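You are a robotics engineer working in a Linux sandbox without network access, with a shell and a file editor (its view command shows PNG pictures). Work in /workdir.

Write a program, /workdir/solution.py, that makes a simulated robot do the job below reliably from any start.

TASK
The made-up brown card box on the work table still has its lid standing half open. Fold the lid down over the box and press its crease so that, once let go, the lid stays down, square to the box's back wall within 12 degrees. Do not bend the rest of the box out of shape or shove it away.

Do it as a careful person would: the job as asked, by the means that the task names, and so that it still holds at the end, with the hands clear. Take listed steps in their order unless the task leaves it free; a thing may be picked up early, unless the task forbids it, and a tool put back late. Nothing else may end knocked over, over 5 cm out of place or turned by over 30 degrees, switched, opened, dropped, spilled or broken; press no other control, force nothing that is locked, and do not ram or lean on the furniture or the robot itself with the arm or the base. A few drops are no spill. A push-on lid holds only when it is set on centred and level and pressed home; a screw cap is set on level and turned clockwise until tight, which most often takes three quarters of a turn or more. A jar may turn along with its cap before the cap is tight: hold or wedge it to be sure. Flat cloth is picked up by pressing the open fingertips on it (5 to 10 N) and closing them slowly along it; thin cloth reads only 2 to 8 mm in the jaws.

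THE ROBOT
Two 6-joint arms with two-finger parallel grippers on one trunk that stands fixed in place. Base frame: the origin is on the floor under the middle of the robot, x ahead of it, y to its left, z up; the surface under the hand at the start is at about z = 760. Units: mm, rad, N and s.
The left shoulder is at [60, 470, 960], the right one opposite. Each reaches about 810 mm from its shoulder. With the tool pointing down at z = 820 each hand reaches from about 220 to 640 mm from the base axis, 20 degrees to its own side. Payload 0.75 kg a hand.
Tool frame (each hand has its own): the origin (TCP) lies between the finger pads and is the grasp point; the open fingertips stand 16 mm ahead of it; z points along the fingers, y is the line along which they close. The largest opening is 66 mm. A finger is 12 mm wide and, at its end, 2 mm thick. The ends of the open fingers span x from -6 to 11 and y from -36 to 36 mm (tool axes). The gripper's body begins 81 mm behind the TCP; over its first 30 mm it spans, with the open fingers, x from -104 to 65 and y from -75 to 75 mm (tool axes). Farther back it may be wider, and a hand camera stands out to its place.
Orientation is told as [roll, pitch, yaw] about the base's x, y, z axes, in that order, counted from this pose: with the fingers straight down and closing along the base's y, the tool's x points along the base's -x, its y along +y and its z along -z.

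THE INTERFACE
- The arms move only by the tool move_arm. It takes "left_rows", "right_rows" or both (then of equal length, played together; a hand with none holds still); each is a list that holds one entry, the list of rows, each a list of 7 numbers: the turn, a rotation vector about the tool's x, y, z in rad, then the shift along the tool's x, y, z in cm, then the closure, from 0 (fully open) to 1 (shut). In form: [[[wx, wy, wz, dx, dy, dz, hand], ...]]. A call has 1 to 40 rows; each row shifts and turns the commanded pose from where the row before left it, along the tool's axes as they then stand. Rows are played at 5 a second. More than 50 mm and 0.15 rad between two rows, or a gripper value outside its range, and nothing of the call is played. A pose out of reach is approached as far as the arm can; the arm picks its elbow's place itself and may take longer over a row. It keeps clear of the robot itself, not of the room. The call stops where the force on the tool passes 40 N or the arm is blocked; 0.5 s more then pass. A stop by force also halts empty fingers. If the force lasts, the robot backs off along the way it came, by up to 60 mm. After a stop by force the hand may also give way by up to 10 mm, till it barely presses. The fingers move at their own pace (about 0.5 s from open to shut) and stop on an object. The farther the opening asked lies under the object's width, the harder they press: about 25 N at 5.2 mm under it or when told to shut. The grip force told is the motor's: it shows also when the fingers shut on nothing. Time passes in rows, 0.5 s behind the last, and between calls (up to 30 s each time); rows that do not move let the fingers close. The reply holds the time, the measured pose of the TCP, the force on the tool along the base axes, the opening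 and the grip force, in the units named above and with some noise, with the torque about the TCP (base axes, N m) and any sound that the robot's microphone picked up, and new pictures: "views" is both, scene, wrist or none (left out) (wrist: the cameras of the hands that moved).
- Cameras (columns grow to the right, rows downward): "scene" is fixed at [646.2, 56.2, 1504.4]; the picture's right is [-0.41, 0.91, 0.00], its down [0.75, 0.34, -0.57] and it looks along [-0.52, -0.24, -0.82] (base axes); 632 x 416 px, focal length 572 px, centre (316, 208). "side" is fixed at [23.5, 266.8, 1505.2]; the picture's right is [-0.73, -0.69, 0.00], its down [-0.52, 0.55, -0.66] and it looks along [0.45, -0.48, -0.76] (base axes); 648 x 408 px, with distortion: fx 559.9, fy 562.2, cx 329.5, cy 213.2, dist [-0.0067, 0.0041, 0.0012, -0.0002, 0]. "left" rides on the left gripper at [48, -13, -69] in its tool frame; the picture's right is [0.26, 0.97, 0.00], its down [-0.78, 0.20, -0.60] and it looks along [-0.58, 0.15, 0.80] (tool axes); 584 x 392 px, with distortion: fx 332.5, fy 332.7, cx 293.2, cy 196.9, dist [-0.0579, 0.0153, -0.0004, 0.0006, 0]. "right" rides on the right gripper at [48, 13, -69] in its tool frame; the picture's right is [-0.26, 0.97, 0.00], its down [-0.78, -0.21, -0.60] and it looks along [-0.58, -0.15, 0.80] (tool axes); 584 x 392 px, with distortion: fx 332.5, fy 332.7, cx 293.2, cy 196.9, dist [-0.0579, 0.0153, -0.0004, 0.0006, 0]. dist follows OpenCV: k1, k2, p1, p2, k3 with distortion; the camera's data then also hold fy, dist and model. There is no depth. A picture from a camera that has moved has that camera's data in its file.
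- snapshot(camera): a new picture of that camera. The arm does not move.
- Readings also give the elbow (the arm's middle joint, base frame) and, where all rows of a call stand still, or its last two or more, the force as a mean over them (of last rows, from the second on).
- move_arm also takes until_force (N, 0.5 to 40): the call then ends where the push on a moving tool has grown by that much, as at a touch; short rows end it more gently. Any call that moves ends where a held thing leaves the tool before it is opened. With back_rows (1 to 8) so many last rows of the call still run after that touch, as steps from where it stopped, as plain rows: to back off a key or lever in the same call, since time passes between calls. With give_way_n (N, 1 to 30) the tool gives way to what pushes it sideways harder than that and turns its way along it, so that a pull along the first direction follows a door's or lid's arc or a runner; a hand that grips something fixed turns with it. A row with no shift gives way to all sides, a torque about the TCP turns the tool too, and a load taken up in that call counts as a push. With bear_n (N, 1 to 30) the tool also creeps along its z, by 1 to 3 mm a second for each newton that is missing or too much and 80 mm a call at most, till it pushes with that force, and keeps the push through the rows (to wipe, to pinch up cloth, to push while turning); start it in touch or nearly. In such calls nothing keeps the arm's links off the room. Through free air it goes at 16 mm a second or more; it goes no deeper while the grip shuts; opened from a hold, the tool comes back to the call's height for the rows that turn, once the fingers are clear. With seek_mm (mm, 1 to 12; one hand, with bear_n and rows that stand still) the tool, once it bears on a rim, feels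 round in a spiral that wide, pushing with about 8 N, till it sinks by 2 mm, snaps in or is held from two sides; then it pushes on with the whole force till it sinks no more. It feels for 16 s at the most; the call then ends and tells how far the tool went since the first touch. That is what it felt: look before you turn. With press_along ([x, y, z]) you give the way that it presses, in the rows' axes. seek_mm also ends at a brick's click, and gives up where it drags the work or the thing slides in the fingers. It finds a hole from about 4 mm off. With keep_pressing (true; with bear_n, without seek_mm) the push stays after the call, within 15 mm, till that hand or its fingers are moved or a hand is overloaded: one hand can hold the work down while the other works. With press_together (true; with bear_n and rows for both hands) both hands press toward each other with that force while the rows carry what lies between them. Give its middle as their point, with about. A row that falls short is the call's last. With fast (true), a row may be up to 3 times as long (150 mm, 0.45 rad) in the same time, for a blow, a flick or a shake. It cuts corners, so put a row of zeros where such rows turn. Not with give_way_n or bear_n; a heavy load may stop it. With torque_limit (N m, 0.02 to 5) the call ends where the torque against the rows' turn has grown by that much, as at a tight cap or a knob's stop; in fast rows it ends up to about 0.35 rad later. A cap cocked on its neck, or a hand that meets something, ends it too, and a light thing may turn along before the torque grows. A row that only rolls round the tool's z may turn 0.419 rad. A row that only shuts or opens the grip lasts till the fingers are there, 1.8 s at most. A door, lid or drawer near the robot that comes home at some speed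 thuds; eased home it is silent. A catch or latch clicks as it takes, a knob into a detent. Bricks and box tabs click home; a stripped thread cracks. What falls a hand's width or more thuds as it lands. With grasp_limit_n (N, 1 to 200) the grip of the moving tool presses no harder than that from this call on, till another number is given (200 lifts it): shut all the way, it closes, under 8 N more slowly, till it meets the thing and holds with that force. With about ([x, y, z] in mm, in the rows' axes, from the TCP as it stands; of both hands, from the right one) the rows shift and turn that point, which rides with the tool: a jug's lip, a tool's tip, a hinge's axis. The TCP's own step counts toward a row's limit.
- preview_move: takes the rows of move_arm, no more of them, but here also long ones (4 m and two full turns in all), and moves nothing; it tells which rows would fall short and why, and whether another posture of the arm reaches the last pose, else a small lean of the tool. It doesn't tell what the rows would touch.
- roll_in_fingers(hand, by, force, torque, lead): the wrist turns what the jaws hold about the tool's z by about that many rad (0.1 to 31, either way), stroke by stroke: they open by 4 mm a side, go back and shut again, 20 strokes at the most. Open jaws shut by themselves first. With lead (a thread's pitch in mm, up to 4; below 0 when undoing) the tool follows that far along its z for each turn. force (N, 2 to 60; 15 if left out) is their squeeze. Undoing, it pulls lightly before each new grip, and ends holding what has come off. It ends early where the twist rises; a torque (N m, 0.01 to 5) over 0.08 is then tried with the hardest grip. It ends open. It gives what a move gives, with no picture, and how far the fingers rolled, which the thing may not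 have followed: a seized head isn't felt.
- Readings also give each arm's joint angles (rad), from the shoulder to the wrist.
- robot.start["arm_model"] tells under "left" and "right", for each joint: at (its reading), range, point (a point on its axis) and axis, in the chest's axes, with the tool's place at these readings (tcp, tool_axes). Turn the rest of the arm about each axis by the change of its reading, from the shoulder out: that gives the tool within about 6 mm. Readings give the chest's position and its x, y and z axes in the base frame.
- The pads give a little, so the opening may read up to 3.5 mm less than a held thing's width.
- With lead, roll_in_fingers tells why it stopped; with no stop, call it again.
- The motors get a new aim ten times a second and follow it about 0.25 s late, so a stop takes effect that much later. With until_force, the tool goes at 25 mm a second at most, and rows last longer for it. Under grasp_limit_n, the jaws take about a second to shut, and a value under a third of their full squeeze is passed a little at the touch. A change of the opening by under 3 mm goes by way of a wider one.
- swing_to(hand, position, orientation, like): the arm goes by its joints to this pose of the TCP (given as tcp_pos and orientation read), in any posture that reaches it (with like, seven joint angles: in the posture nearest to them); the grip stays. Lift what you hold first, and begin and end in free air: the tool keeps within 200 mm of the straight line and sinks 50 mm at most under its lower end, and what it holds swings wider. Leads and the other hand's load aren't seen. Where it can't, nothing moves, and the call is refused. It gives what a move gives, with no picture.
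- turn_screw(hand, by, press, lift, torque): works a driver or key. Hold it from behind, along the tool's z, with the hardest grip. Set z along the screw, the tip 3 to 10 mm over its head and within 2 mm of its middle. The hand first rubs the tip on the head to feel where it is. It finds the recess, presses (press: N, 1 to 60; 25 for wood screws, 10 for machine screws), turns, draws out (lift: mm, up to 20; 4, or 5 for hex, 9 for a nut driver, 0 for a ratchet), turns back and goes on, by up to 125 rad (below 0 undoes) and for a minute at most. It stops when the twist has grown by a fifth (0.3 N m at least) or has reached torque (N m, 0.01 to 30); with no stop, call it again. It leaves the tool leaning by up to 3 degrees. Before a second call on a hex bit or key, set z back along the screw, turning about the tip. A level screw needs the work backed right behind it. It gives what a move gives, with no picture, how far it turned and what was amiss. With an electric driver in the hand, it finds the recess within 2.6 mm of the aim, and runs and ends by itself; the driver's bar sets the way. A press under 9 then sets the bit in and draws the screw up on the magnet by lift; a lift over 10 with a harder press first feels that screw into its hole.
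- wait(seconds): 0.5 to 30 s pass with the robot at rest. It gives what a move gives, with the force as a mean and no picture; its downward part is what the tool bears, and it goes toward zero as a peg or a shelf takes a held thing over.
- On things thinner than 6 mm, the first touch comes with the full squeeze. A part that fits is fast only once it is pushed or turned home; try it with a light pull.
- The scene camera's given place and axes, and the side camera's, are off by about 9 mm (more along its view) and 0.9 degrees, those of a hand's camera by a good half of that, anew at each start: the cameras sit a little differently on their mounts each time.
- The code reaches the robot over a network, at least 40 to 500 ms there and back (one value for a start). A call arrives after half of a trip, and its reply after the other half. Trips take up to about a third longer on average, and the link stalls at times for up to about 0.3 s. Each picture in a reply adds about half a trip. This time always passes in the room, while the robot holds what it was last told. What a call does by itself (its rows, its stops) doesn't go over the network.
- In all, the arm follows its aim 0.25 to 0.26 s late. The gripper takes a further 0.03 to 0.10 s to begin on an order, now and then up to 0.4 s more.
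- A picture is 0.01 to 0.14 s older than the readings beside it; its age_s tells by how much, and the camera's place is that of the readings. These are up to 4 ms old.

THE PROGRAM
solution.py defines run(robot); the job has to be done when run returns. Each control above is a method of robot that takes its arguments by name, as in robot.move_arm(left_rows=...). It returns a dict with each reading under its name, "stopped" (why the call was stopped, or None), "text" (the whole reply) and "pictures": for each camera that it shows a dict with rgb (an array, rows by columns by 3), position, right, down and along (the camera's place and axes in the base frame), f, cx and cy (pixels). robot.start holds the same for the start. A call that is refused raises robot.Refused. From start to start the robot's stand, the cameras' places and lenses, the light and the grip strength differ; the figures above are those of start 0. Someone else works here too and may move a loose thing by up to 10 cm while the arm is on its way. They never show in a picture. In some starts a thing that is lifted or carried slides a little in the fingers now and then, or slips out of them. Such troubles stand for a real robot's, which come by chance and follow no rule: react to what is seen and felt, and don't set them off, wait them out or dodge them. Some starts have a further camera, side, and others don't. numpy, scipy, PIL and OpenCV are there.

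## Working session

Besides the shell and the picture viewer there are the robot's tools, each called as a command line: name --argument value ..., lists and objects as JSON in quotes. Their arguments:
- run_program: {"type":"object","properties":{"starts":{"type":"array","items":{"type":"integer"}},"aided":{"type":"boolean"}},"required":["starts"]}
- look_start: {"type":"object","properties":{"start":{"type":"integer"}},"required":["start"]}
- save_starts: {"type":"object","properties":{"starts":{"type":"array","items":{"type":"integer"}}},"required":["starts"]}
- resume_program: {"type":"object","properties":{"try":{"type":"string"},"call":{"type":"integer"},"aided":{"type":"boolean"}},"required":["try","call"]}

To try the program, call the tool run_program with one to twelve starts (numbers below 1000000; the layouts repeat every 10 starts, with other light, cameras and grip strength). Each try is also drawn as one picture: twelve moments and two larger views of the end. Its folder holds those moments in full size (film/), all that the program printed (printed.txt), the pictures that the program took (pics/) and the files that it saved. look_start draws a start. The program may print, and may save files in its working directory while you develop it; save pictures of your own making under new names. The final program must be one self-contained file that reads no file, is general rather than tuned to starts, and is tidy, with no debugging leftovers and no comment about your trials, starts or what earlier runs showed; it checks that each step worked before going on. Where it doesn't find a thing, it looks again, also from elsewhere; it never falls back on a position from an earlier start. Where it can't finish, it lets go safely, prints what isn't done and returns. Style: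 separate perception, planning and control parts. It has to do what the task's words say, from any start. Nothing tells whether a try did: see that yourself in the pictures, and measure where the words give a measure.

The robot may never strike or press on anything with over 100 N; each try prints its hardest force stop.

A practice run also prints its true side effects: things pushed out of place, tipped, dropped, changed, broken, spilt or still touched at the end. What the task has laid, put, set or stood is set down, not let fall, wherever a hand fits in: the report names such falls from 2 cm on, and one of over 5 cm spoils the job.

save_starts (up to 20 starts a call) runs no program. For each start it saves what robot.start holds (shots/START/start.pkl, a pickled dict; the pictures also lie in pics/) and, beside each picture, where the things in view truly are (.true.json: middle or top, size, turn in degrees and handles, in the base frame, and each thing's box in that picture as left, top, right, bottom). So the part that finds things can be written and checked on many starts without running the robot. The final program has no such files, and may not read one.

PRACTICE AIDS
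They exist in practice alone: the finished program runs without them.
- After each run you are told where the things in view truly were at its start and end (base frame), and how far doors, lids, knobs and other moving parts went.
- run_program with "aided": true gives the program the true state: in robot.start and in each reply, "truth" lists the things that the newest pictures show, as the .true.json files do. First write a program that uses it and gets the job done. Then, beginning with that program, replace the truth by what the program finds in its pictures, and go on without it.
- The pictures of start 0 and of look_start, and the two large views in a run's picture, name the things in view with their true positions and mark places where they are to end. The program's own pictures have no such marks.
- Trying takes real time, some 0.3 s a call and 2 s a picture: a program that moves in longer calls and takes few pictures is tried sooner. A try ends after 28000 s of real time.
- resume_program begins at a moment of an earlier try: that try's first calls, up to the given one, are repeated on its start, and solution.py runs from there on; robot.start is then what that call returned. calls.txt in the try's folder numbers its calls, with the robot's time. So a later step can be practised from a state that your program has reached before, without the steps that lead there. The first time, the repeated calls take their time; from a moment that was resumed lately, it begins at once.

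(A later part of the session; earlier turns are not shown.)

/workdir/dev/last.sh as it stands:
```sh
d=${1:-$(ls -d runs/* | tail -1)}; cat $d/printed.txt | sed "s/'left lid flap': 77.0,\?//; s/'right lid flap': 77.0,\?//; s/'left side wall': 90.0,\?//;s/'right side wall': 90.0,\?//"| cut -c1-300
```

run_program --starts '[0]' --aided true

```text
start 0: the program ran to its end; ended at 118 s after 72 calls; force stops 0; side effects: none; picture: runs/008_start0/film.png
truly, at the start (base frame, mm): kraft box lid middle [349.0, 0.0, 885.0], turned to 39.1 degrees (shut 90.0, open 0.0); kraft box left lip tab middle [302.0, 87.0, 903.0], turned to 90.0 degrees (shut 90.0, open 0.0); kraft box left lid flap middle [338.0, 92.0, 874.0], turned to 77.0 degrees (shut 90.0, open 0.0); kraft box lid lip middle [293.0, 0.0, 917.0], turned to 79.4 degrees (shut 90.0, open 0.0); kraft box left side wall middle [339.0, 86.0, 801.0], turned to 90.0 degrees (shut 90.0, open 0.0); kraft box left front flap middle [325.0, 85.0, 801.0], turned to 90.0 degrees (shut 90.0, open 0.0); kraft box right lid flap middle [338.0, -92.0, 874.0], turned to 77.0 degrees (shut 90.0, open 0.0); kraft box front wall middle [283.0, 0.0, 801.0], turned to 91.2 degrees (shut 90.0, open 0.0); kraft box back wall middle [393.0, 0.0, 802.0], turned to 94.9 degrees (shut 90.0, open 0.0); kraft box middle [339.0, 0.0, 760.0], turned -90.0 degrees; kraft box right side wall middle [339.0, -86.0, 801.0], turned to 90.0 degrees (shut 90.0, open 0.0); kraft box right front flap middle [324.0, -85.0, 801.0], turned to 90.0 degrees (shut 90.0, open 0.0); top blank left front flap middle [505.0, -338.0, 783.0], turned to -0.0 degrees (shut 90.0, open 0.0); second blank left front flap middle [506.0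, -338.0, 782.0], turned to -0.0 degrees (shut 90.0, open 0.0); third blank left front flap middle [507.0, -337.0, 781.0], turned to -0.0 degrees (shut 90.0, open 0.0); fourth blank left front flap middle [506.0, -337.0, 781.0], turned to -0.0 degrees (shut 90.0, open 0.0)
truly, at the end (base frame, mm): kraft box lid middle [334.0, 3.0, 845.0], turned to 82.8 degrees (shut 90.0, open 0.0); top blank left front flap middle [505.0, -338.0, 783.0], turned to -0.0 degrees (shut 90.0, open 0.0); second blank left front flap middle [506.0, -338.0, 782.0], turned to -0.0 degrees (shut 90.0, open 0.0); third blank left front flap middle [507.0, -337.0, 781.0], turned to -0.0 degrees (shut 90.0, open 0.0); fourth blank left front flap middle [506.0, -337.0, 781.0], turned to -0.0 degrees (shut 90.0, open 0.0); fifth blank left front flap middle [507.0, -337.0, 780.0], turned to -0.0 degrees (shut 90.0, open 0.0); sixth blank left front flap middle [506.0, -336.0, 779.0], turned to -0.0 degrees (shut 90.0, open 0.0); seventh blank left front flap middle [508.0, -335.0, 778.0], turned to -0.0 degrees (shut 90.0, open 0.0); eighth blank left front flap middle [508.0, -335.0, 777.0], turned to -0.0 degrees (shut 90.0, open 0.0); ninth blank left front flap middle [507.0, -335.0, 777.0], turned to -0.0 degrees (shut 90.0, open 0.0); tenth blank left front flap middle [508.0, -334.0, 776.0], turned to -0.0 degrees (shut 90.0, open 0.0); eleventh blank left front flap middle [507.0, -330.0, 775.0], turned to -0.0 degrees (shut 90.0, open 0.0); top blank front wall middle [497.0, -464.0, 783.0], turned to -0.1 degrees (shut 90.0, open 0.0); twelfth blank left front flap middle [507.0, -330.0, 774.0], turned to -0.0 degrees (shut 90.0, open 0.0); thirteenth blank left front flap middle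 [507.0, -330.0, 774.0], turned to -0.0 degrees (shut 90.0, open 0.0); fourth blank front wall middle [498.0, -463.0, 781.0], turned to -0.1 degrees (shut 90.0, open 0.0)
truly, parts that move: kraft box lid turns from 90 (shut) to 0 (open) degrees: 39.1 at the start, 39.1 to 85.6 on the way, 82.8 at the end; kraft box left lip tab turns from 90 (shut) to 0 (open) degrees: 90 at the start, 90 to 90 on the way, 90 at the end; kraft box left lid flap turns from 90 (shut) to 0 (open) degrees: 77 at the start, 77 to 77 on the way, 77 at the end; kraft box lid lip turns from 90 (shut) to 0 (open) degrees: 79.4 at the start, 79 to 79.4 on the way, 79 at the end; kraft box left side wall turns from 90 (shut) to 0 (open) degrees: 90 at the start, 90 to 90 on the way, 90 at the end; kraft box left front flap turns from 90 (shut) to 0 (open) degrees: 90 at the start, 90 to 90 on the way, 90 at the end; kraft box right lid flap turns from 90 (shut) to 0 (open) degrees: 77 at the start, 77 to 77 on the way, 77 at the end; kraft box front wall turns from 90 (shut) to 0 (open) degrees: 91.2 at the start, 90.9 to 91.5 on the way, 90.9 at the end
31.3] tips [380.3 -30.3 846.1] Fz 7.9
   r n=2 aim [377.3 -34.4 827.8] tips [380.7 -30.  846. ] Fz 11.2
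   r n=2 aim [376.8 -35.1 824.3] tips [380.9 -30.  846.1] Fz 13.4
   r n=2 aim [376.3 -35.8 820.8] tips [381.5 -29.7 845.9] Fz 15.9
   r n=10 aim [376.3 -35.8 820.8] tips [381.8 -29.2 845.9] Fz 16.0
   r n=5 aim [382.4 -27.5 869.2] tips [381.4 -29.5 852.3] Fz -4.0
   r n=4 aim [385.5 -23.2 911.2] tips [385.1 -24.1 893.6] Fz -3.3
   r n=5 aim [386.4  44.1 899.3] tips [386.1  42.6 901.4] Fz -3.0
   r n=3 aim [384.7  40.7 869.3] tips [385.   40.4 873.1] Fz -1.3
   r n=2 aim [384.7  40.7 869.3] tips [385.   40.5 873.2] Fz -0.8
        TRUE lid 82.8 pivot [392.0, 3.0, 843.0] axis [0.0, -1.0, 0.0] back 95.7
  > follow_box (329.6 -0.6 762.8 yaw -3.9 fold 86.5 lean 4.3) tilt [-5.5 -5.2] sup 0.99 view 0.06 0.6s crease [380.3  -4.  846. ] inset -1.7
   r n=3 aim [374.2  33.9 869.3] tips [375.   31.1 850.6] Fz -2.9
      |F| 28.3
   r n=1 aim [372.1  33.2 869.3] tips [372.5  30.5 850.4] Fz -3.6
      |F| 28.1
   r n=2 aim [371.9  32.6 865.3] tips [371.6  29.6 846.2] Fz -2.2
   r n=2 aim [371.6  32.  861.3] tips [371.1  28.4 846.2] Fz -3.7
   r n=2 aim [371.6  32.  861.3] tips [371.1  28.6 846.6] Fz -4.3
        TRUE lid 82.8 pivot [392.0, 3.0, 843.0] axis [0.0, -1.0, 0.0] back 95.7
  > follow_box (325.4 -1.9 762.9 yaw -4.9 fold 85.2 lean 4.3) tilt [-5.  -5.8] sup 0.93 view 0.07 0.3s crease [376.   -6.3 846.2] inset 7.8
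   r n=2 aim [371.3  31.5 857.8] tips [371.2  29.  847.1] Fz -2.3
   r n=2 aim [371.1  30.9 854.3] tips [371.2  28.9 847.6] Fz -2.8
   r n=2 aim [370.8  30.3 850.8] tips [371.2  29.  847.8] Fz 0.5
   r n=2 aim [370.5  29.7 847.3] tips [370.9  29.5 847.4] Fz 2.5
   r n=2 aim [370.2  29.1 843.8] tips [370.9  29.4 846.3] Fz 3.5
   r n=10 aim [370.2  29.1 843.8] tips [370.9  28.9 845.2] Fz 2.4
   r n=5 aim [373.4  36.  892.7] tips [372.8  32.3 870.9] Fz -3.7
   r n=2 aim [374.3  38.  916. ] tips [374.1  35.8 896.2] Fz -3.6
   r n=9 aim [ 373.7   36.7 1020. ] tips [373.8  37.8 998.9] Fz -5.7
   r n=11 aim [ 208.  -146.7  993.2] tips [ 211.6 -144.6  989.2] Fz -0.1
   r n=2 aim [ 208.  -146.7  993.2] tips [ 210.8 -145.5  988.8] Fz 0.4
        TRUE lid 82.8 pivot [392.0, 3.0, 843.0] axis [0.0, -1.0, 0.0] back 95.7
  > measure_box (340.4 -4.1 759.9 yaw -5.2 fold 83.1 lean 5.1) tilt [-3.9 -5.1] sup 0.99 view 1.00 0.4s 
   r n=10 aim [ 293.9 -360.  1033.9] tips [ 292.9 -359.3 1035.4] Fz -8.2
Done: the crease is pressed and the lid stays 6.9 degrees off square.
```

```bash
cd /workdir; sh dev/last.sh
```

```text
   l n=3 aim [ 324.6  125.6 1000.2] tips [325.3 125.3 989.4] Fz -1.1
   l n=8 aim [ 294.1  360.  1033.9] tips [ 296.1  359.7 1033.8] Fz 4.7
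   r n=6 aim [ 293.9 -360.  1033.9] tips [ 297.6 -358.1 1032.6] Fz 3.8
  > search_box (341.7 -5.9 760.0 yaw 0.2 fold 39.8 lean 4.2) tilt [0.2 0. ] sup 0.97 view 1.00 10.6s 
   r n=11 aim [ 237.7 -160.5  990.2] tips [ 236.3 -164.8  990.6] Fz -2.6
   r n=2 aim [ 237.7 -160.5  990.2] tips [ 236.5 -164.4  991. ] Fz -3.2
        TRUE lid 39.1 pivot [389.0, 0.0, 843.0] axis [0.0, -1.0, 0.0] back 94.9
  > measure_box (341.2 -4.0 760.8 yaw -5.3 fold 39.2 lean 4.3) tilt [-4.7 -4.7] sup 0.99 view 1.00 0.6s 
   r n=12 aim [ 347.5    5.1 1000.2] tips [ 344.     3.8 1002.6] Fz -6.3
   r n=4 aim [348.2   6.4 956.7] tips [345.9   5.5 958.1] Fz -4.5
   r n=2 aim [348.2   6.4 956.7] tips [346.    5.6 958.1] Fz 0.2
        TRUE lid 39.1 pivot [389.0, 0.0, 843.0] axis [0.0, -1.0, 0.0] back 94.9
  > follow_box (333.7 1.9 762.7 yaw -4.2 fold 38.8 lean 4.3) tilt [-4.9 -5. ] sup 0.97 view 0.28 0.4s crease [384.3  -1.8 846. ] inset 38.7
   r n=4 aim [334.4   1.8 919.4] tips [335.1  -0.6 921.1] Fz -5.4
   r n=12 aim [334.4   1.8 861. ] tips [336.3   2.9 868.2] Fz 6.0
   r n=5 aim [332.7  -1.1 843.7] tips [334.3  -0.4 850.6] Fz 6.0
   r n=2 aim [332.3  -1.9 839.7] tips [333.6  -1.1 846.5] Fz 3.8
   r n=2 aim [331.8  -2.7 835.7] tips [334.   -0.9 846.2] Fz 4.6
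   r n=2 aim [331.8  -2.7 835.7] tips [334.4  -1.  846.3] Fz 6.5
        TRUE lid 85.2 pivot [388.0, 0.0, 843.0] axis [0.0, -1.0, 0.0] back 95.4
  > follow_box (332.3 3.6 762.9 yaw -5.3 fold 85.9 lean 4.3) tilt [-5.  -4.9] sup 1.00 view 0.09 0.4s crease [382.8  -1.1 846.2] inset 48.2
   r n=5 aim [336.2   5.  883.7] tips [336.    1.3 865. ] Fz -5.6
   r n=3 aim [337.9   7.8 913.1] tips [338.    5.  893.5] Fz -3.1
   r n=3 aim [377.1   6.7 899.2] tips [373.5   4.7 901.7] Fz -0.6
   r n=3 aim [375.1   3.3 869.2] tips [375.2   2.5 873.1] Fz -1.3
   r n=2 aim [375.1   3.3 869.2] tips [375.1   2.5 872.6] Fz -0.9
        TRUE lid 82.3 pivot [388.0, 0.0, 843.0] axis [0.0, -1.0, 0.0] back 95.7
  > follow_box (334.1 2.5 761.3 yaw -4.6 fold 85.2 lean 4.3) tilt [-5.7 -5.6] sup 0.95 view 0.10 0.5s crease [384.7  -1.6 844.6] inset 9.9
   r n=1 aim [377.4   4.3 869.2] tips [377.2   3.5 873.6] Fz -1.7
   r n=6 aim [375.1   0.6 845.3] tips [376.4   1.5 851.6] Fz 4.4
   r n=2 aim [374.6  -0.1 841.3] tips [375.9   0.6 847.7] Fz 4.0
   r n=2 aim [374.2  -0.8 837.3] tips [375.9   0.4 845.3] Fz 7.1
   r n=2 aim [373.7  -1.5 833.3] tips [375.6   0.3 845. ] Fz 7.3
   r n=2 aim [373.7  -1.5 833.3] tips [375.6   0.4 844.9] Fz 7.9
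        TRUE lid 84.8 pivot [388.0, 0.0, 843.0] axis [0.0, -1.0, 0.0] back 95.8
  > follow_box (333.3 4.8 761.8 yaw -4.8 fold 85.9 lean 4.3) tilt [-5.7 -5.4] sup 0.98 view 0.06 0.2s crease [383.8   0.5 845. ] inset 8.2
   r n=2 aim [373.3  -2.2 829.8] tips [375.8   0.8 844.9] Fz 7.9
   r n=2 aim [372.9  -2.9 826.3] tips [376.3   1.1 844.6] Fz 11.3
   r n=2 aim [372.4  -3.6 822.8] tips [376.6   1.6 844.4] Fz 12.1
   r n=2 aim [372.   -4.4 819.3] tips [377.    2.  844.3] Fz 14.1
   r n=2 aim [371.5  -5.1 815.8] tips [377.2   2.3 844.2] Fz 18.3
   r n=10 aim [371.5  -5.1 815.8] tips [377.4   2.7 844.3] Fz 18.3
   r n=5 aim [377.    3.7 864.5] tips [376.4   1.6 846.4] Fz -2.0
   r n=4 aim [380.    8.6 911. ] tips [379.3   6.8 891.5] Fz -1.1
   r n=3 aim [376.1 -24.5 898. ] tips [376.2 -25.  882.6] Fz 0.5
   r n=3 aim [373.6 -27.9 868. ] tips [374.9 -26.8 875.2] Fz 2.5
   r n=2 aim [373.6 -27.9 868. ] tips [374.6 -27.1 873.1] Fz 0.7
        TRUE lid 82.3 pivot [390.0, 2.0, 843.0] axis [0.0, -1.0, 0.0] back 95.7
  > follow_box (340.1 4.5 761.9 yaw -4.8 fold 85.3 lean 4.3) tilt [-6.3 -5.9] sup 0.98 view 0.13 0.4s crease [390.7   0.2 845.2] inset 13.7
   r n=2 aim [380.  -28.4 868. ] tips [378.6 -28.6 871.5] Fz -2.1
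   r n=1 aim [382.3 -27.7 868. ] tips [381.3 -27.4 871.4] Fz -2.0
   r n=6 aim [379.9 -30.9 846.8] tips [379.7 -29.8 852.4] Fz 3.9
   r n=2 aim [379.4 -31.6 842.8] tips [379.1 -30.6 847.7] Fz 3.0
   r n=2 aim [378.9 -32.3 838.8] tips [379.2 -30.9 846.6] Fz 3.2
   r n=2 aim [378.3 -33.  834.8] tips [379.4 -30.8 846.3] Fz 6.8
   r n=2 aim [378.3 -33.  834.8] tips [379.6 -30.7 846.3] Fz 6.2
        TRUE lid 85.0 pivot [390.0, 2.0, 843.0] axis [0.0, -1.0, 0.0] back 95.6
  > follow_box (339.4 8.1 763.0 yaw -5.4 fold 86.5 lean 4.3) tilt [-5.7 -5.1] sup 1.00 view 0.07 0.4s crease [389.9   3.4 846.3] inset 7.1
   r n=2 aim [377.8 -33.7 831.3] tips [380.3 -30.3 846.1] Fz 7.9
   r n=2 aim [377.3 -34.4 827.8] tips [380.7 -30.  846. ] Fz 11.2
   r n=2 aim [376.8 -35.1 824.3] tips [380.9 -30.  846.1] Fz 13.4
   r n=2 aim [376.3 -35.8 820.8] tips [381.5 -29.7 845.9] Fz 15.9
   r n=10 aim [376.3 -35.8 820.8] tips [381.8 -29.2 845.9] Fz 16.0
   r n=5 aim [382.4 -27.5 869.2] tips [381.4 -29.5 852.3] Fz -4.0
   r n=4 aim [385.5 -23.2 911.2] tips [385.1 -24.1 893.6] Fz -3.3
   r n=5 aim [386.4  44.1 899.3] tips [386.1  42.6 901.4] Fz -3.0
   r n=3 aim [384.7  40.7 869.3] tips [385.   40.4 873.1] Fz -1.3
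   r n=2 aim [384.7  40.7 869.3] tips [385.   40.5 873.2] Fz -0.8
        TRUE lid 82.8 pivot [392.0, 3.0, 843.0] axis [0.0, -1.0, 0.0] back 95.7
  > follow_box (329.6 -0.6 762.8 yaw -3.9 fold 86.5 lean 4.3) tilt [-5.5 -5.2] sup 0.99 view 0.06 0.6s crease [380.3  -4.  846. ] inset -1.7
   r n=3 aim [374.2  33.9 869.3] tips [375.   31.1 850.6] Fz -2.9
      |F| 28.3
   r n=1 aim [372.1  33.2 869.3] tips [372.5  30.5 850.4] Fz -3.6
      |F| 28.1
   r n=2 aim [371.9  32.6 865.3] tips [371.6  29.6 846.2] Fz -2.2
   r n=2 aim [371.6  32.  861.3] tips [371.1  28.4 846.2] Fz -3.7
   r n=2 aim [371.6  32.  861.3] tips [371.1  28.6 846.6] Fz -4.3
        TRUE lid 82.8 pivot [392.0, 3.0, 843.0] axis [0.0, -1.0, 0.0] back 95.7
  > follow_box (325.4 -1.9 762.9 yaw -4.9 fold 85.2 lean 4.3) tilt [-5.  -5.8] sup 0.93 view 0.07 0.3s crease [376.   -6.3 846.2] inset 7.8
   r n=2 aim [371.3  31.5 857.8] tips [371.2  29.  847.1] Fz -2.3
   r n=2 aim [371.1  30.9 854.3] tips [371.2  28.9 847.6] Fz -2.8
   r n=2 aim [370.8  30.3 850.8] tips [371.2  29.  847.8] Fz 0.5
   r n=2 aim [370.5  29.7 847.3] tips [370.9  29.5 847.4] Fz 2.5
   r n=2 aim [370.2  29.1 843.8] tips [370.9  29.4 846.3] Fz 3.5
   r n=10 aim [370.2  29.1 843.8] tips [370.9  28.9 845.2] Fz 2.4
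   r n=5 aim [373.4  36.  892.7] tips [372.8  32.3 870.9] Fz -3.7
   r n=2 aim [374.3  38.  916. ] tips [374.1  35.8 896.2] Fz -3.6
   r n=9 aim [ 373.7   36.7 1020. ] tips [373.8  37.8 998.9] Fz -5.7
   r n=11 aim [ 208.  -146.7  993.2] tips [ 211.6 -144.6  989.2] Fz -0.1
   r n=2 aim [ 208.  -146.7  993.2] tips [ 210.8 -145.5  988.8] Fz 0.4
        TRUE lid 82.8 pivot [392.0, 3.0, 843.0] axis [0.0, -1.0, 0.0] back 95.7
  > measure_box (340.4 -4.1 759.9 yaw -5.2 fold 83.1 lean 5.1) tilt [-3.9 -5.1] sup 0.99 view 1.00 0.4s 
   r n=10 aim [ 293.9 -360.  1033.9] tips [ 292.9 -359.3 1035.4] Fz -8.2
Done: the crease is pressed and the lid stays 6.9 degrees off square.
```

```bash
cd /workdir; cat dev/main.py
```

```text
"""Folds the lid of a card box down and presses its crease.

Perception fits a model of the box to the outline of the brown card in a picture.
Planning turns the fitted box into poses for looking, folding and pressing.
Control moves one hand through them and checks each step by touch and by sight.
Units are mm, rad and N, in the base frame.
"""
from dataclasses import astuple, dataclass, replace

import cv2
import numpy as np
from scipy.optimize import least_squares
from scipy.spatial.transform import Rotation

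UP = np.array([0.0, 0.0, 1.0])
TABLE_Z = 760.0

# The gripper, in its tool frame: the corner of each open fingertip that faces the hand's camera.
TIP_CORNERS = np.array([[6.0, -33.3, 16.0], [6.0, 33.3, 16.0]])
TIPS = TIP_CORNERS.mean(axis=0)
FINGERS_DOWN = np.diag([-1.0, 1.0, -1.0])

# The box: a tray with a lid on its back wall. The lid has a lip in front and a flap at each side.
HALF_DEPTH, HALF_WIDTH, WALL_HEIGHT, BACK_HEIGHT = 57.0, 86.5, 82.0, 83.5
LID_LENGTH, LID_HALF_WIDTH = 116.7, 89.0
LIP_LENGTH, LIP_HALF_WIDTH, LIP_FOLD = 36.0, 87.5, np.radians(79)
FLAP_LENGTH, FLAP_FOLD = 32.0, np.radians(77)
BACK_LEAN = np.radians(5)

# The job.
SQUARE_WITHIN = np.radians(12)
MEASURING_MARGIN = np.radians(1.5)


class Setback(Exception):
    """A step did not work out; the box has to be looked at anew."""


def turn(rotvec):
    return cv2.Rodrigues(np.asarray(rotvec, float))[0]


def heading(angle):
    return np.array([np.cos(angle), np.sin(angle), 0.0])


@dataclass(frozen=True)
class Pose:
    position: np.ndarray
    axes: np.ndarray

    def at(self, local):
        return self.position + np.asarray(local) @ self.axes.T

    def carrying(self, local):
        return Pose(self.at(local.position), self.axes @ local.axes)

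    def inverse(self):
        return Pose(-self.position @ self.axes, self.axes.T)

    def shifted(self, by):
        return Pose(self.position + by, self.axes)

    def turned(self, centre, rotvec):
        rotation = turn(rotvec)
        return Pose(centre + rotation @ (self.position - centre), rotation @ self.axes)


# ---------------------------------------------------------------------------------------------
# Perception
# ---------------------------------------------------------------------------------------------

@dataclass(frozen=True)
class Box:
    """The middle of the box's floor, the way to its back wall, and the angles of its creases."""
    x: float
    y: float
    z: float
    yaw: float
    fold: float              # of the lid against the back wall: 0 in line with it, pi/2 square
    lean: float = BACK_LEAN  # of the back wall, inward

    @property
    def middle(self):
        return np.array([self.x, self.y, self.z])

    @property
    def back(self):
        return heading(self.yaw)

    @property
    def side(self):
        return heading(self.yaw + np.pi / 2)

    @property
    def crease(self):
        return self.middle + HALF_DEPTH * self.back + BACK_HEIGHT * self.slope(self.lean)

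    @property
    def lid_front(self):
        return self.crease + LID_LENGTH * self.slope(self.lean + self.fold)

    def slope(self, angle):
        """The direction that is tipped by this angle from upright toward the box's front."""
        return np.cos(angle) * UP - np.sin(angle) * self.back

    def shut(self):
        return replace(self, fold=np.pi / 2 - self.lean)

    def panels(self):
        """The corners of all the box's rectangles, as an array of panels by 4 by 3."""
        side, crease, lid_front = self.side, self.crease, self.lid_front
        front, rear = self.middle - HALF_DEPTH * self.back, self.middle + HALF_DEPTH * self.back
        lid_angle = self.lean + self.fold

        def across(a, b, half):
            return [a - half * side, a + half * side, b + half * side, b - half * side]

        def swept(a, b, by):
            return [a, b, b + by, a + by]

        lip_end = lid_front + LIP_LENGTH * self.slope(lid_angle + LIP_FOLD)
        panels = [across(front, rear, HALF_WIDTH),
                  across(front, front + WALL_HEIGHT * UP, HALF_WIDTH),
                  across(rear, crease, HALF_WIDTH),
                  across(crease, lid_front, LID_HALF_WIDTH),
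                  across(lid_front, lip_end, LIP_HALF_WIDTH)]
        for out in (side, -side):
            flap = np.cos(FLAP_FOLD) * out + np.sin(FLAP_FOLD) * self.slope(lid_angle + np.pi / 2)
            wall, edge = HALF_WIDTH * out, LID_HALF_WIDTH * out
            panels.append(swept(front + wall, rear + wall, WALL_HEIGHT * UP))
            panels.append(swept(crease + edge, lid_front + edge, FLAP_LENGTH * flap))
        return np.array(panels)


@dataclass(frozen=True)
class Sighting:
    """The box as one camera sees it."""
    box: Box
    tilt: np.ndarray      # how far that camera is truly turned about x and y from its reading
    support: float = 0.0  # the share of the outline in view that lies on an edge of the card
    in_view: float = 0.0  # the share of the outline that is in view


def camera_pose(picture):
    axes = np.array([picture["right"], picture["down"], picture["along"]], float).T
    return Pose(np.array(picture["position"], float), axes)


def sample(image, pixels):
    pixels = pixels.astype(np.float32)
    return cv2.remap(image.astype(np.float32), pixels[..., 0], pixels[..., 1], cv2.INTER_LINEAR,
                     borderMode=cv2.BORDER_REPLICATE)


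class View:
    """A picture with its camera, sorted into brown card, dark things and the rest."""

    def __init__(self, picture, camera=None, tips=None, fingers=None):
        self.rgb = picture["rgb"].astype(np.float32)
        self.size = np.array(self.rgb.shape[1::-1])
        self.focal = np.array([picture["f"], picture.get("fy", picture["f"])], float)
        self.centre = np.array([picture["cx"], picture["cy"]], float)
        self.distortion = np.array(picture.get("dist", np.zeros(5)), float)
        self.camera = camera or camera_pose(picture)
        # A hand's camera is tilted about the fingertips, so that the box is placed relative to them.
        self.pivot = self.camera.position if tips is None else tips
        self.tilt_doubt = 0.012 if tips is None else 0.06
        self.card, self.dark = self._sort_colours()
        self.hidden = np.zeros_like(self.dark)
        if fingers is not None:
            self.hidden = cv2.dilate((self.dark & fingers).astype(np.uint8), np.ones((7, 7))) > 0

    def _sort_colours(self):
        """Card is much redder than the table, whose colour is read off the picture itself."""
        soft = cv2.GaussianBlur(self.rgb, (0, 0), 0.8)
        tint, light = np.log((soft[..., 0] + 8) / (soft[..., 2] + 8)), soft.mean(axis=2)
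        x, y = np.mgrid[250:700:10, -300:300:10].reshape(2, -1)
        pixels = self.project(np.column_stack([x, y, np.full(len(x), TABLE_Z)]))
        columns, rows = pixels[self.shows(pixels)].astype(int).T
        if len(rows) < 50:
            rows, columns = np.indices(tint.shape).reshape(2, -1)
        tints, lights = tint[rows, columns], light[rows, columns]
        table_light = np.percentile(lights, 85)
        tints = tints[lights >= 0.5 * table_light]
        table_tint = np.median(tints[tints < np.percentile(tints, 20) + 0.3])
        card = tint > table_tint + 0.28
        return card, ~card & (light < 0.4 * table_light)

    def shows(self, pixels):
        return ((pixels > 3) & (pixels < self.size - 4)).all(axis=-1)

    def tilted(self, tilt):
        return self.camera.turned(self.pivot, [*tilt, 0.0])

    def project(self, points, camera=None):
        local = (camera or self.camera).inverse().at(points)
        x, y = np.moveaxis(np.clip(local[..., :2] / np.maximum(local[..., 2:], 1.0), -4, 4), -1, 0)
        k1, k2, p1, p2, k3 = self.distortion
        r2 = np.minimum(x * x + y * y, 2.0)
        gain = 1 + r2 * (k1 + r2 * (k2 + r2 * k3))
        bent = np.stack([gain * x + 2 * p1 * x * y + p2 * (r2 + 2 * x * x),
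                         gain * y + 2 * p2 * x * y + p1 * (r2 + 2 * y * y)], axis=-1)
        return bent * self.focal + self.centre

    def at_height(self, pixel, z):
        """Where the line of sight through a pixel comes down to a height (lens taken as ideal)."""
        ray = self.camera.axes @ [*((pixel - self.centre) / self.focal), 1.0]
        return self.camera.position + ray * (z - self.camera.position[2]) / min(ray[2], -1e-3)


class HandCamera:
    """A hand's camera. Its place on the hand is corrected by where it sees the open fingertips."""

    def __init__(self, picture, tool):
        self.mount = tool.inverse().carrying(camera_pose(picture))
        self.fingers = None
        self._calibrate(picture, tool)

    def view(self, picture, tool):
        if self.fingers is None:
            self._calibrate(picture, tool)
        return View(picture, tool.carrying(self.mount), tool.at(TIPS), self.fingers)

    def _calibrate(self, picture, tool):
        view = View(picture, tool.carrying(self.mount))
        dark = cv2.morphologyEx(view.dark.astype(np.uint8), cv2.MORPH_OPEN, np.ones((3, 3)))
        labels = cv2.connectedComponents(dark)[1]
        pixels = np.argwhere(dark)[:, ::-1]
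        owners = labels[dark > 0]
        seen, fingers = [], []
        for corner in TIP_CORNERS:
            expected = view.project(tool.at(corner))
            pointing = view.project(tool.at(corner + [1, -0.6 * np.sign(corner[1]), 0.5])) - expected
            near = np.linalg.norm(pixels - expected, axis=1) < 90
            if not near.any():
                return
            fingers.append(np.bincount(owners[near]).argmax())
            finger = pixels[near & (owners == fingers[-1])]
            seen.append(finger[np.argmax(finger @ pointing)])

        doubt = np.array([4.0] * 3 + [0.006] * 3)

        def moved(error):
            return self.mount.turned(self.mount.position, error[3:]).shifted(error[:3])

        def misfit(error):
            off = view.project(TIP_CORNERS, moved(error)) - seen
            return np.concatenate([off.ravel(), error / doubt])

        fit = least_squares(misfit, np.zeros(6), x_scale=doubt)
        if np.abs(fit.fun[:4]).max() < 2.5 and np.abs(fit.fun[4:]).max() < 5:
            self.mount = moved(fit.x)
            self.fingers = cv2.dilate(np.isin(labels, fingers).astype(np.uint8), np.ones((5, 5))) > 0


POINTS_PER_EDGE = 32


def edge_points(panels, onward=0):
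    """Points spread along every edge of the panels, or the points that many steps onward."""
    start, end = panels.reshape(-1, 1, 3), np.roll(panels, -1, axis=1).reshape(-1, 1, 3)
    shares = (np.arange(POINTS_PER_EDGE)[:, None] + 0.5 + onward) / POINTS_PER_EDGE
    return (start + (end - start) * shares).reshape(-1, 3)


def meets_panel(panels, eye, points):
    """For each point, whether the line of sight through it meets one of the panels."""
    corner = panels[:, 0]
    first, second = panels[:, 1] - corner, panels[:, 3] - corner
    normal = np.cross(first, second)
    rays = points - eye
    facing = rays @ normal.T
    depth = ((corner - eye) * normal).sum(axis=1) / np.where(np.abs(facing) < 1e-9, 1e-9, facing)
    hit = eye - corner + depth[..., None] * rays[:, None]
    inside = depth > 0
    for edge in (first, second):
        share = (hit * edge).sum(axis=2) / (edge * edge).sum(axis=1)
        inside &= (share > 0) & (share < 1)
    return inside.any(axis=1)


class Outline:
    """The points of the model's outline that are in view, and the card's edge next to each."""

    def __init__(self, view, box, tilt, reach_mm):
        camera, panels = view.tilted(tilt), box.panels()
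        eye = camera.position
        points, onward = edge_points(panels), edge_points(panels, 1)
        aside = np.cross(onward - points, points - eye)
        aside *= 0.8 / (np.linalg.norm(aside, axis=1, keepdims=True) + 1e-9)
        covered = [meets_panel(panels, eye, points + way) for way in (aside, -aside)]
        outward = np.where(covered[0][:, None], -aside, aside)

        pixels = view.project(points, camera)
        along = view.project(onward, camera) - pixels
        length = np.linalg.norm(along, axis=1) + 1e-9
        normal = along[:, ::-1] * [1, -1] / length[:, None]
        toward = ((view.project(points + outward, camera) - pixels) * normal).sum(axis=1)
        normal *= np.where(toward < 0, -1, 1)[:, None]

        on_outline = ~(covered[0] & covered[1])
        shown = on_outline & view.shows(pixels) & (sample(view.hidden, pixels[None])[0] < 0.5)
        self.view, self.index = view, np.flatnonzero(shown)
        self.length, self.normal = length[shown], normal[shown]
        self.in_view = self.length.sum() / max(length[on_outline].sum(), 1.0)
        self.edge, self.found, self.blur = pixels[shown], np.zeros(shown.sum(), bool), 1.0
        if shown.any():
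            px_per_mm = view.focal[0] / np.median(np.linalg.norm(points[shown] - eye, axis=1))
            self.blur = max(0.7, 0.5 * px_per_mm)
            self._find_edge(max(3.0, reach_mm * px_per_mm))

    def _find_edge(self, reach):
        """Moves each point along its normal to the sharpest near place where the card ends."""
        steps = np.arange(-reach - 3, reach + 3.01, 0.5)
        lines = self.edge[:, None] + self.normal[:, None] * steps[:, None]
        card, hidden = sample(self.view.card, lines), sample(self.view.hidden, lines)
        rgb = sample(self.view.rgb, lines)
        steps = steps[5:-5]
        card_ends = (card[:, :-10] - card[:, 10:] > 0.6) & (hidden[:, 5:-5] < 0.5)
        contrast = np.linalg.norm(rgb[:, 4:-6] - rgb[:, 6:-4], axis=2)
        merit = card_ends * contrast * np.exp(-0.5 * (steps / reach) ** 2)
        best = np.clip(merit.argmax(axis=1), 1, len(steps) - 2)
        before, peak, after = (contrast[np.arange(len(best)), best + k] for k in (-1, 0, 1))
        between = np.clip(0.5 * (after - before) / np.maximum(2 * peak - before - after, 1e-3), -1, 1)
        self.edge = self.edge + self.normal * (steps[best] + 0.5 * between)[:, None]
        self.found = merit.max(axis=1) > 0

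    def misses(self, box, tilt):
        """By how much each point of such a box misses its edge, in units of the expected blur."""
        pixels = self.view.project(edge_points(box.panels())[self.index], self.view.tilted(tilt))
        return ((pixels - self.edge) * self.normal).sum(axis=1) / self.blur

    def support(self, box, tilt):
        on_edge = self.found & (np.abs(self.misses(box, tilt)) < 2.5)
        return self.length[on_edge].sum() / max(self.length.sum(), 1.0)


def fit_box(view, guess, doubt):
    """Fits the box to the card's outline. doubt: of x, y, z, yaw, fold, lean and the two tilts."""
    prior = np.array([*astuple(guess.box), *guess.tilt])
    state = prior
    for reach_mm in (24, 16, 10, 6, 3, 2, 2):
        outline = Outline(view, Box(*state[:6]), state[6:], reach_mm)
        weight = outline.found * outline.length / 15
        lenience = max(1.0, reach_mm / 3)

        def misfit(trial):
            miss = outline.misses(Box(*trial[:6]), trial[6:]) / lenience
< truncated lines 351-428 >
...ddle each place
TRAVEL_Z = TABLE_Z + BACK_HEIGHT + LID_LENGTH + 20


class ArmPlanner:
    """Poses that one arm reaches with ease."""

    def __init__(self, start, side):
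        model = start["arm_model"][side]
        chest = Pose(np.array(start["chest position"]), np.array(start["chest axes"]).T)
        self.shoulder, elbow, wrist = chest.at(np.array(model["point"])[[1, 3, 5]])
        self.length = np.linalg.norm(elbow - self.shoulder) + np.linalg.norm(wrist - elbow)
        self.wrist = [0.0, 0.0, -np.linalg.norm(wrist - chest.at(model["tcp"]))]
        self.outside = np.sign(self.shoulder[1])

    def to_wrist(self, pose):
        return pose.at(self.wrist) - self.shoulder

    def stretch(self, pose):
        return np.linalg.norm(self.to_wrist(pose)) / self.length

    def rest(self):
        return Pose(self.shoulder + [240, -110 * self.outside, 90], FINGERS_DOWN)

    def swung(self, pose, rise):
        """The pose turned about the shoulder's level axis, so that the fingertips rise that much.

        The joints stick, each by its own amount, so a straight move that reverses drags the
        fingertips sideways. This move needs only one joint, and leaves a light box in its place.
        """
        outward = self.to_wrist(pose) * [1, 1, 0]
        outward /= np.linalg.norm(outward)
        tips = pose.at(TIPS) - self.shoulder
        radius = np.hypot(tips @ outward, tips[2])
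        angle = np.arcsin(np.clip((tips[2] + rise) / radius, -0.9, 0.9)) - np.arcsin(tips[2] / radius)
        return pose.turned(self.shoulder, angle * np.cross(outward, UP))

    def on_lid(self, sighting, inset, along):
        """Both fingertips on the shut lid, in line with its crease; None if that is out of reach."""
        box = sighting.box
        place = box.crease - inset * box.back + along * box.side
        outward = (place - self.shoulder) * [1, 1, 0]
        yaw = box.yaw if box.back @ outward > -0.5 * np.linalg.norm(outward) else box.yaw + np.pi
        for slant in np.radians([10, 15, 20, 25, 30]):
            axes = turn([*-sighting.tilt, 0]) @ turn(yaw * UP) @ turn([0, -slant, 0]) @ FINGERS_DOWN
            pose = Pose(place - axes @ TIPS, axes)
            if self.stretch(pose) < 0.9:
                return pose
        return pose if self.stretch(pose) < 0.95 else None

    def viewpoints(self, target, yaw, mount, distance=340.0):
        """Poses from which the hand's camera sees a box at this place from over a corner."""
        steepness, above_middle = np.radians(47), np.radians(9)
        poses = []
        for bearing in yaw - self.outside * np.radians([55, 35, 75, 110, 130, -30, -55, 0, 180]):
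            ahead, right = heading(bearing), heading(bearing + np.pi / 2)
            sight, along = (np.sin(angle) * ahead - np.cos(angle) * UP
                            for angle in (steepness, steepness + above_middle))
            axes = np.array([right, np.cross(along, right), along]).T
            pose = Pose(target - distance * sight, axes).carrying(mount.inverse())
            outward = self.to_wrist(pose)[:2]
            if (np.linalg.norm(outward) > 170 and outward[0] > 50 and self.stretch(pose) < 0.9
                    and ahead[:2] @ outward > -0.5 * np.linalg.norm(outward)):
                poses.append(pose)
        return poses

    def survey_poses(self, mount):
        """Poses whose views together cover this arm's side of the work area."""
        spots = [(350, 0), (350, 180 * self.outside), (500, 60 * self.outside)]
        return [pose for x, y in spots
                for pose in self.viewpoints(np.array([x, y, TABLE_Z + 60]), 0.0, mount, 400.0)[:1]]


# ---------------------------------------------------------------------------------------------
# Control
# ---------------------------------------------------------------------------------------------

HOVER = 28.0       # height of the fingertips over the lid for a last look
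LEVEL_DOUBT = 10.0  # the lid is felt for within this much of where it was seen
PRESS_N = 8.0      # added to the push with which the fingertips came to rest
PRESS_ROWS = 10    # a press is held for this many rows


class Hand:
    """One hand, with its fingers open throughout: its moves, its sense of touch and its camera."""

    def __init__(self, robot, side):
        self.robot, self.side = robot, side
        self.plan = ArmPlanner(robot.start, side)
        self._read(robot.start)
        self.aim = self.pose
        self.camera = HandCamera(robot.start["pictures"][side], self.pose)

    def _read(self, reply):
        axes = Rotation.from_euler("xyz", reply[self.side + "_orientation"]).as_matrix() @ FINGERS_DOWN
        self.pose = Pose(np.array(reply[self.side + "_tcp_pos"], float), axes)
        self.tips = self.pose.at(TIPS)
        self.push = reply[self.side + "_wrist_force"][2]

    def _play(self, rows, **options):
        reply = self.robot.move_arm(**{self.side + "_rows": [rows]}, **options)
        self._read(reply)
        if reply["stopped"] or np.linalg.norm(self.pose.position - self.aim.position) > 55:
            self.aim = self.pose
            raise Setback(f"the {self.side} arm stopped short ({reply['stopped']})")
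        return reply

    def _follow(self, path):
        for first in range(0, len(path), 40):
            rows = []
            for pose in path[first:first + 40]:
                step = self.aim.inverse().carrying(pose)
                rotvec = Rotation.from_matrix(step.axes).as_rotvec()
                rows.append([*rotvec.tolist(), *(step.position / 10).tolist(), 0.0])
                self.aim = pose
            self._play(rows)

    def move(self, goal, row_mm=30.0):
        """Goes to a pose in a straight line."""
        start = self.aim
        shift = goal.position - start.position
        rotvec = Rotation.from_matrix(goal.axes @ start.axes.T).as_rotvec()
        count = int(max(np.linalg.norm(shift) / row_mm, np.linalg.norm(rotvec) / 0.12)) + 1
        self._follow([start.turned(start.position, share * rotvec).shifted(share * shift)
                      for share in np.arange(1, count + 1) / count])

    def swing(self, rise, row_mm=12.0):
        """Raises or lowers the fingertips by the shoulder alone."""
        count = int(abs(rise) / row_mm) + 1
        self._follow([self.plan.swung(self.aim, rise * k / count) for k in range(1, count + 1)])

    def look(self):
        reply = self._play([[0.0] * 7] * 2, views="wrist")
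        return self.camera.view(reply["pictures"][self.side], self.pose)

    def rise_to(self, z):
        for _ in range(3):
            if self.tips[2] < z:
                self.swing(z - self.tips[2] + 20)

    def go_to(self, pose):
        """Goes to a pose in free air, over the box."""
        self.rise_to(TRAVEL_Z)
        self.move(pose)

    def steer(self, target, across):
        """Shifts the hand till a swing down would bring the fingertips onto the target."""
        for _ in range(5):
            miss = target - self.plan.swung(self.pose, target[2] - self.tips[2]).at(TIPS)
            if abs(miss @ across) < 2 and np.linalg.norm(miss) < 8:
                return
            self.move(self.aim.shifted(miss), row_mm=6)

    def feel_for(self, level):
        """Lowers the fingertips till they rest on something at about this level."""
        if self.tips[2] > level + LEVEL_DOUBT:
            self.swing(level + LEVEL_DOUBT / 2 - self.tips[2], row_mm=4)
        for _ in range(14):
            before = self.tips[2]
            self.swing(-4, row_mm=3)
            if self.tips[2] < level - LEVEL_DOUBT:
                raise Setback("the fingertips met no lid")
            if before - self.tips[2] < 1 and self.tips[2] < level + LEVEL_DOUBT:
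                return
        raise Setback("the fingertips were held up above the lid's level")

    def press(self):
        """Presses on what the fingertips rest on; tells whether it bore the push."""
        level, rest_push = self.tips[2], self.push
        for _ in range(5):
            self.swing(-3.5, row_mm=2)
            if self.tips[2] < level - 4:
                return False
            if self.push > rest_push + PRESS_N:
                break
        self._follow([self.aim] * PRESS_ROWS)
        return self.push > rest_push + PRESS_N / 2


class Job:
    """Finds the box, folds its lid, presses the crease and measures the result."""

    ROUNDS = 5

    def __init__(self, robot):
        self.robot = robot
        self.hands = {side: Hand(robot, side) for side in ("left", "right")}
        self.hand = None
        self.sighting = None
        self.pressed = set()
        self.done = False

    def carry_out(self):
        for _ in range(self.ROUNDS):
            try:
                self.clear_hands()
                self.inspect(self.locate())
                if not self.lid_is_square():
                    self.pressed.clear()
                    self.fold_lid()
                self.press_crease()
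                self.inspect(self.sighting.box)
                self.done = self.lid_is_square()
                if self.done:
                    return
                print("The lid has sprung back; going over it again.")
            except (Setback, self.robot.Refused) as trouble:
                print(f"Looking again: {trouble}.")

    def clear_hands(self):
        for hand in self.hands.values():
            if np.linalg.norm(hand.aim.position - hand.plan.rest().position) > 1:
                hand.go_to(hand.plan.rest())

    def lid_is_square(self):
        return abs(self.sighting.box.fold - np.pi / 2) < SQUARE_WITHIN - MEASURING_MARGIN

    def locate(self):
        """Finds the box roughly: with the fixed cameras, or else with the hands' cameras."""
        fixed = [name for name in ("scene", "side") if name in self.robot.start["pictures"]]
        found = search_box([View(self.robot.snapshot(camera=name)["pictures"][name]) for name in fixed])
        for hand in self.hands.values():
            for pose in hand.plan.survey_poses(hand.camera.mount):
                if found:
                    break
                hand.go_to(pose)
                found = search_box([hand.look()])
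            self.clear_hands()
        if not found:
            raise Setback("the box was not found")
        return found.box

    def inspect(self, box):
        """Measures the whole box with the camera of the hand that is to work on it."""
        hand = self.hands["left" if box.y > 30 else "right"]
        if hand is not self.hand:
            self.clear_hands()
            self.hand = hand
        for attempt in range(3):
            poses = hand.plan.viewpoints(box.middle + 0.8 * WALL_HEIGHT * UP, box.yaw, hand.camera.mount)
            if not poses:
                break
            hand.go_to(poses[attempt % len(poses)])
            view = hand.look()
            seen = measure_box(view, box)
            if seen.support < 0.85:
                seen = search_box([view])
            if seen and seen.support > 0.85 and seen.in_view > 0.75:
                self.sighting = seen
                return
            box = seen.box if seen else box
        raise Setback("the hand's camera got no clear view of the box")

    def follow(self, height_doubt):
        """Updates the box's place from close by, and makes sure that it is still there."""
        seen = follow_box(self.hand.look(), self.sighting, height_doubt)
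        if seen.support < 0.75:
            raise Setback("the box is not where it was")
        self.sighting = seen

    def touch_lid(self):
        """Brings the fingertips to rest on the shut lid, and sees where on it they are."""
        box = self.sighting.box.shut()
        self.hand.feel_for(box.crease[2])
        box = replace(box, z=box.z + self.hand.tips[2] - box.crease[2])
        self.sighting = replace(self.sighting, box=box)
        self.follow(height_doubt=0.5)

    def fold_pose(self):
        box = self.sighting.box
        inset = min(FOLD_INSET, 0.65 * (box.crease - box.lid_front) @ box.back)
        pose = self.hand.plan.on_lid(self.sighting, inset, 0)
        if pose is None:
            raise Setback("the lid is out of reach")
        return pose, inset / np.tan(box.lean + box.fold)

    def fold_lid(self):
        """Pushes the lid straight down till it lies on the walls."""
        hand, box = self.hand, self.sighting.box
        pose, _ = self.fold_pose()
        hand.go_to(hand.plan.swung(pose, TRAVEL_Z + 20 - box.crease[2]))
        hand.swing(box.lid_front[2] + HOVER - hand.aim.at(TIPS)[2])
        self.follow(height_doubt=4)
        pose, lid_height = self.fold_pose()
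        hand.move(pose.shifted((lid_height + 20) * UP), row_mm=10)
        hand.move(pose.shifted(15 * UP), row_mm=5)
        self.touch_lid()
        hand.rise_to(hand.tips[2] + HOVER)

    def press_crease(self):
        for along in CREASE_PLACES:
            if along not in self.pressed and self.hand.plan.on_lid(self.sighting, CREASE_INSET, along):
                self.press_crease_at(along)
                self.pressed.add(along)
        if not self.pressed:
            raise Setback("the crease is out of reach")

    def press_crease_at(self, along):
        hand = self.hand
        pose = hand.plan.on_lid(self.sighting, CREASE_INSET, along)
        hand.rise_to(self.sighting.box.crease[2] + HOVER)
        for _ in range(3):
            hand.move(hand.plan.swung(pose, HOVER + 25), row_mm=15)
            hand.swing(-30)
            self.follow(height_doubt=1.5)
            box = self.sighting.box
            hand.steer(box.crease - CREASE_INSET * box.back + along * box.side, box.back)
            self.touch_lid()
            box = self.sighting.box
            nearest, farthest = CREASE_INSET_RANGE
            pressed = nearest < (box.crease - hand.tips) @ box.back < farthest and hand.press()
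            hand.rise_to(box.crease[2] + HOVER)
            if pressed:
                return
        raise Setback("the fingertips did not come to bear on the crease")

    def finish(self):
        """Takes the hands away and tells how things stand."""
        for _ in range(3):
            try:
                self.clear_hands()
                break
            except (Setback, self.robot.Refused) as trouble:
                print(f"The hands are not yet clear: {trouble}.")
        if self.done:
            off = abs(90 - np.degrees(self.sighting.box.fold))
            print(f"Done: the crease is pressed and the lid stays {off:.1f} degrees off square.")
        elif self.sighting is None:
            print("Not done: the box was not found, so its lid is neither folded nor pressed.")
        elif self.pressed:
            print("Not done: the crease was pressed, but the lid was not seen to stay down.")
        else:
            print("Not done: the lid is not folded down with its crease pressed.")


def run(robot):
    job = Job(robot)
    job.carry_out()
    job.finish()
```

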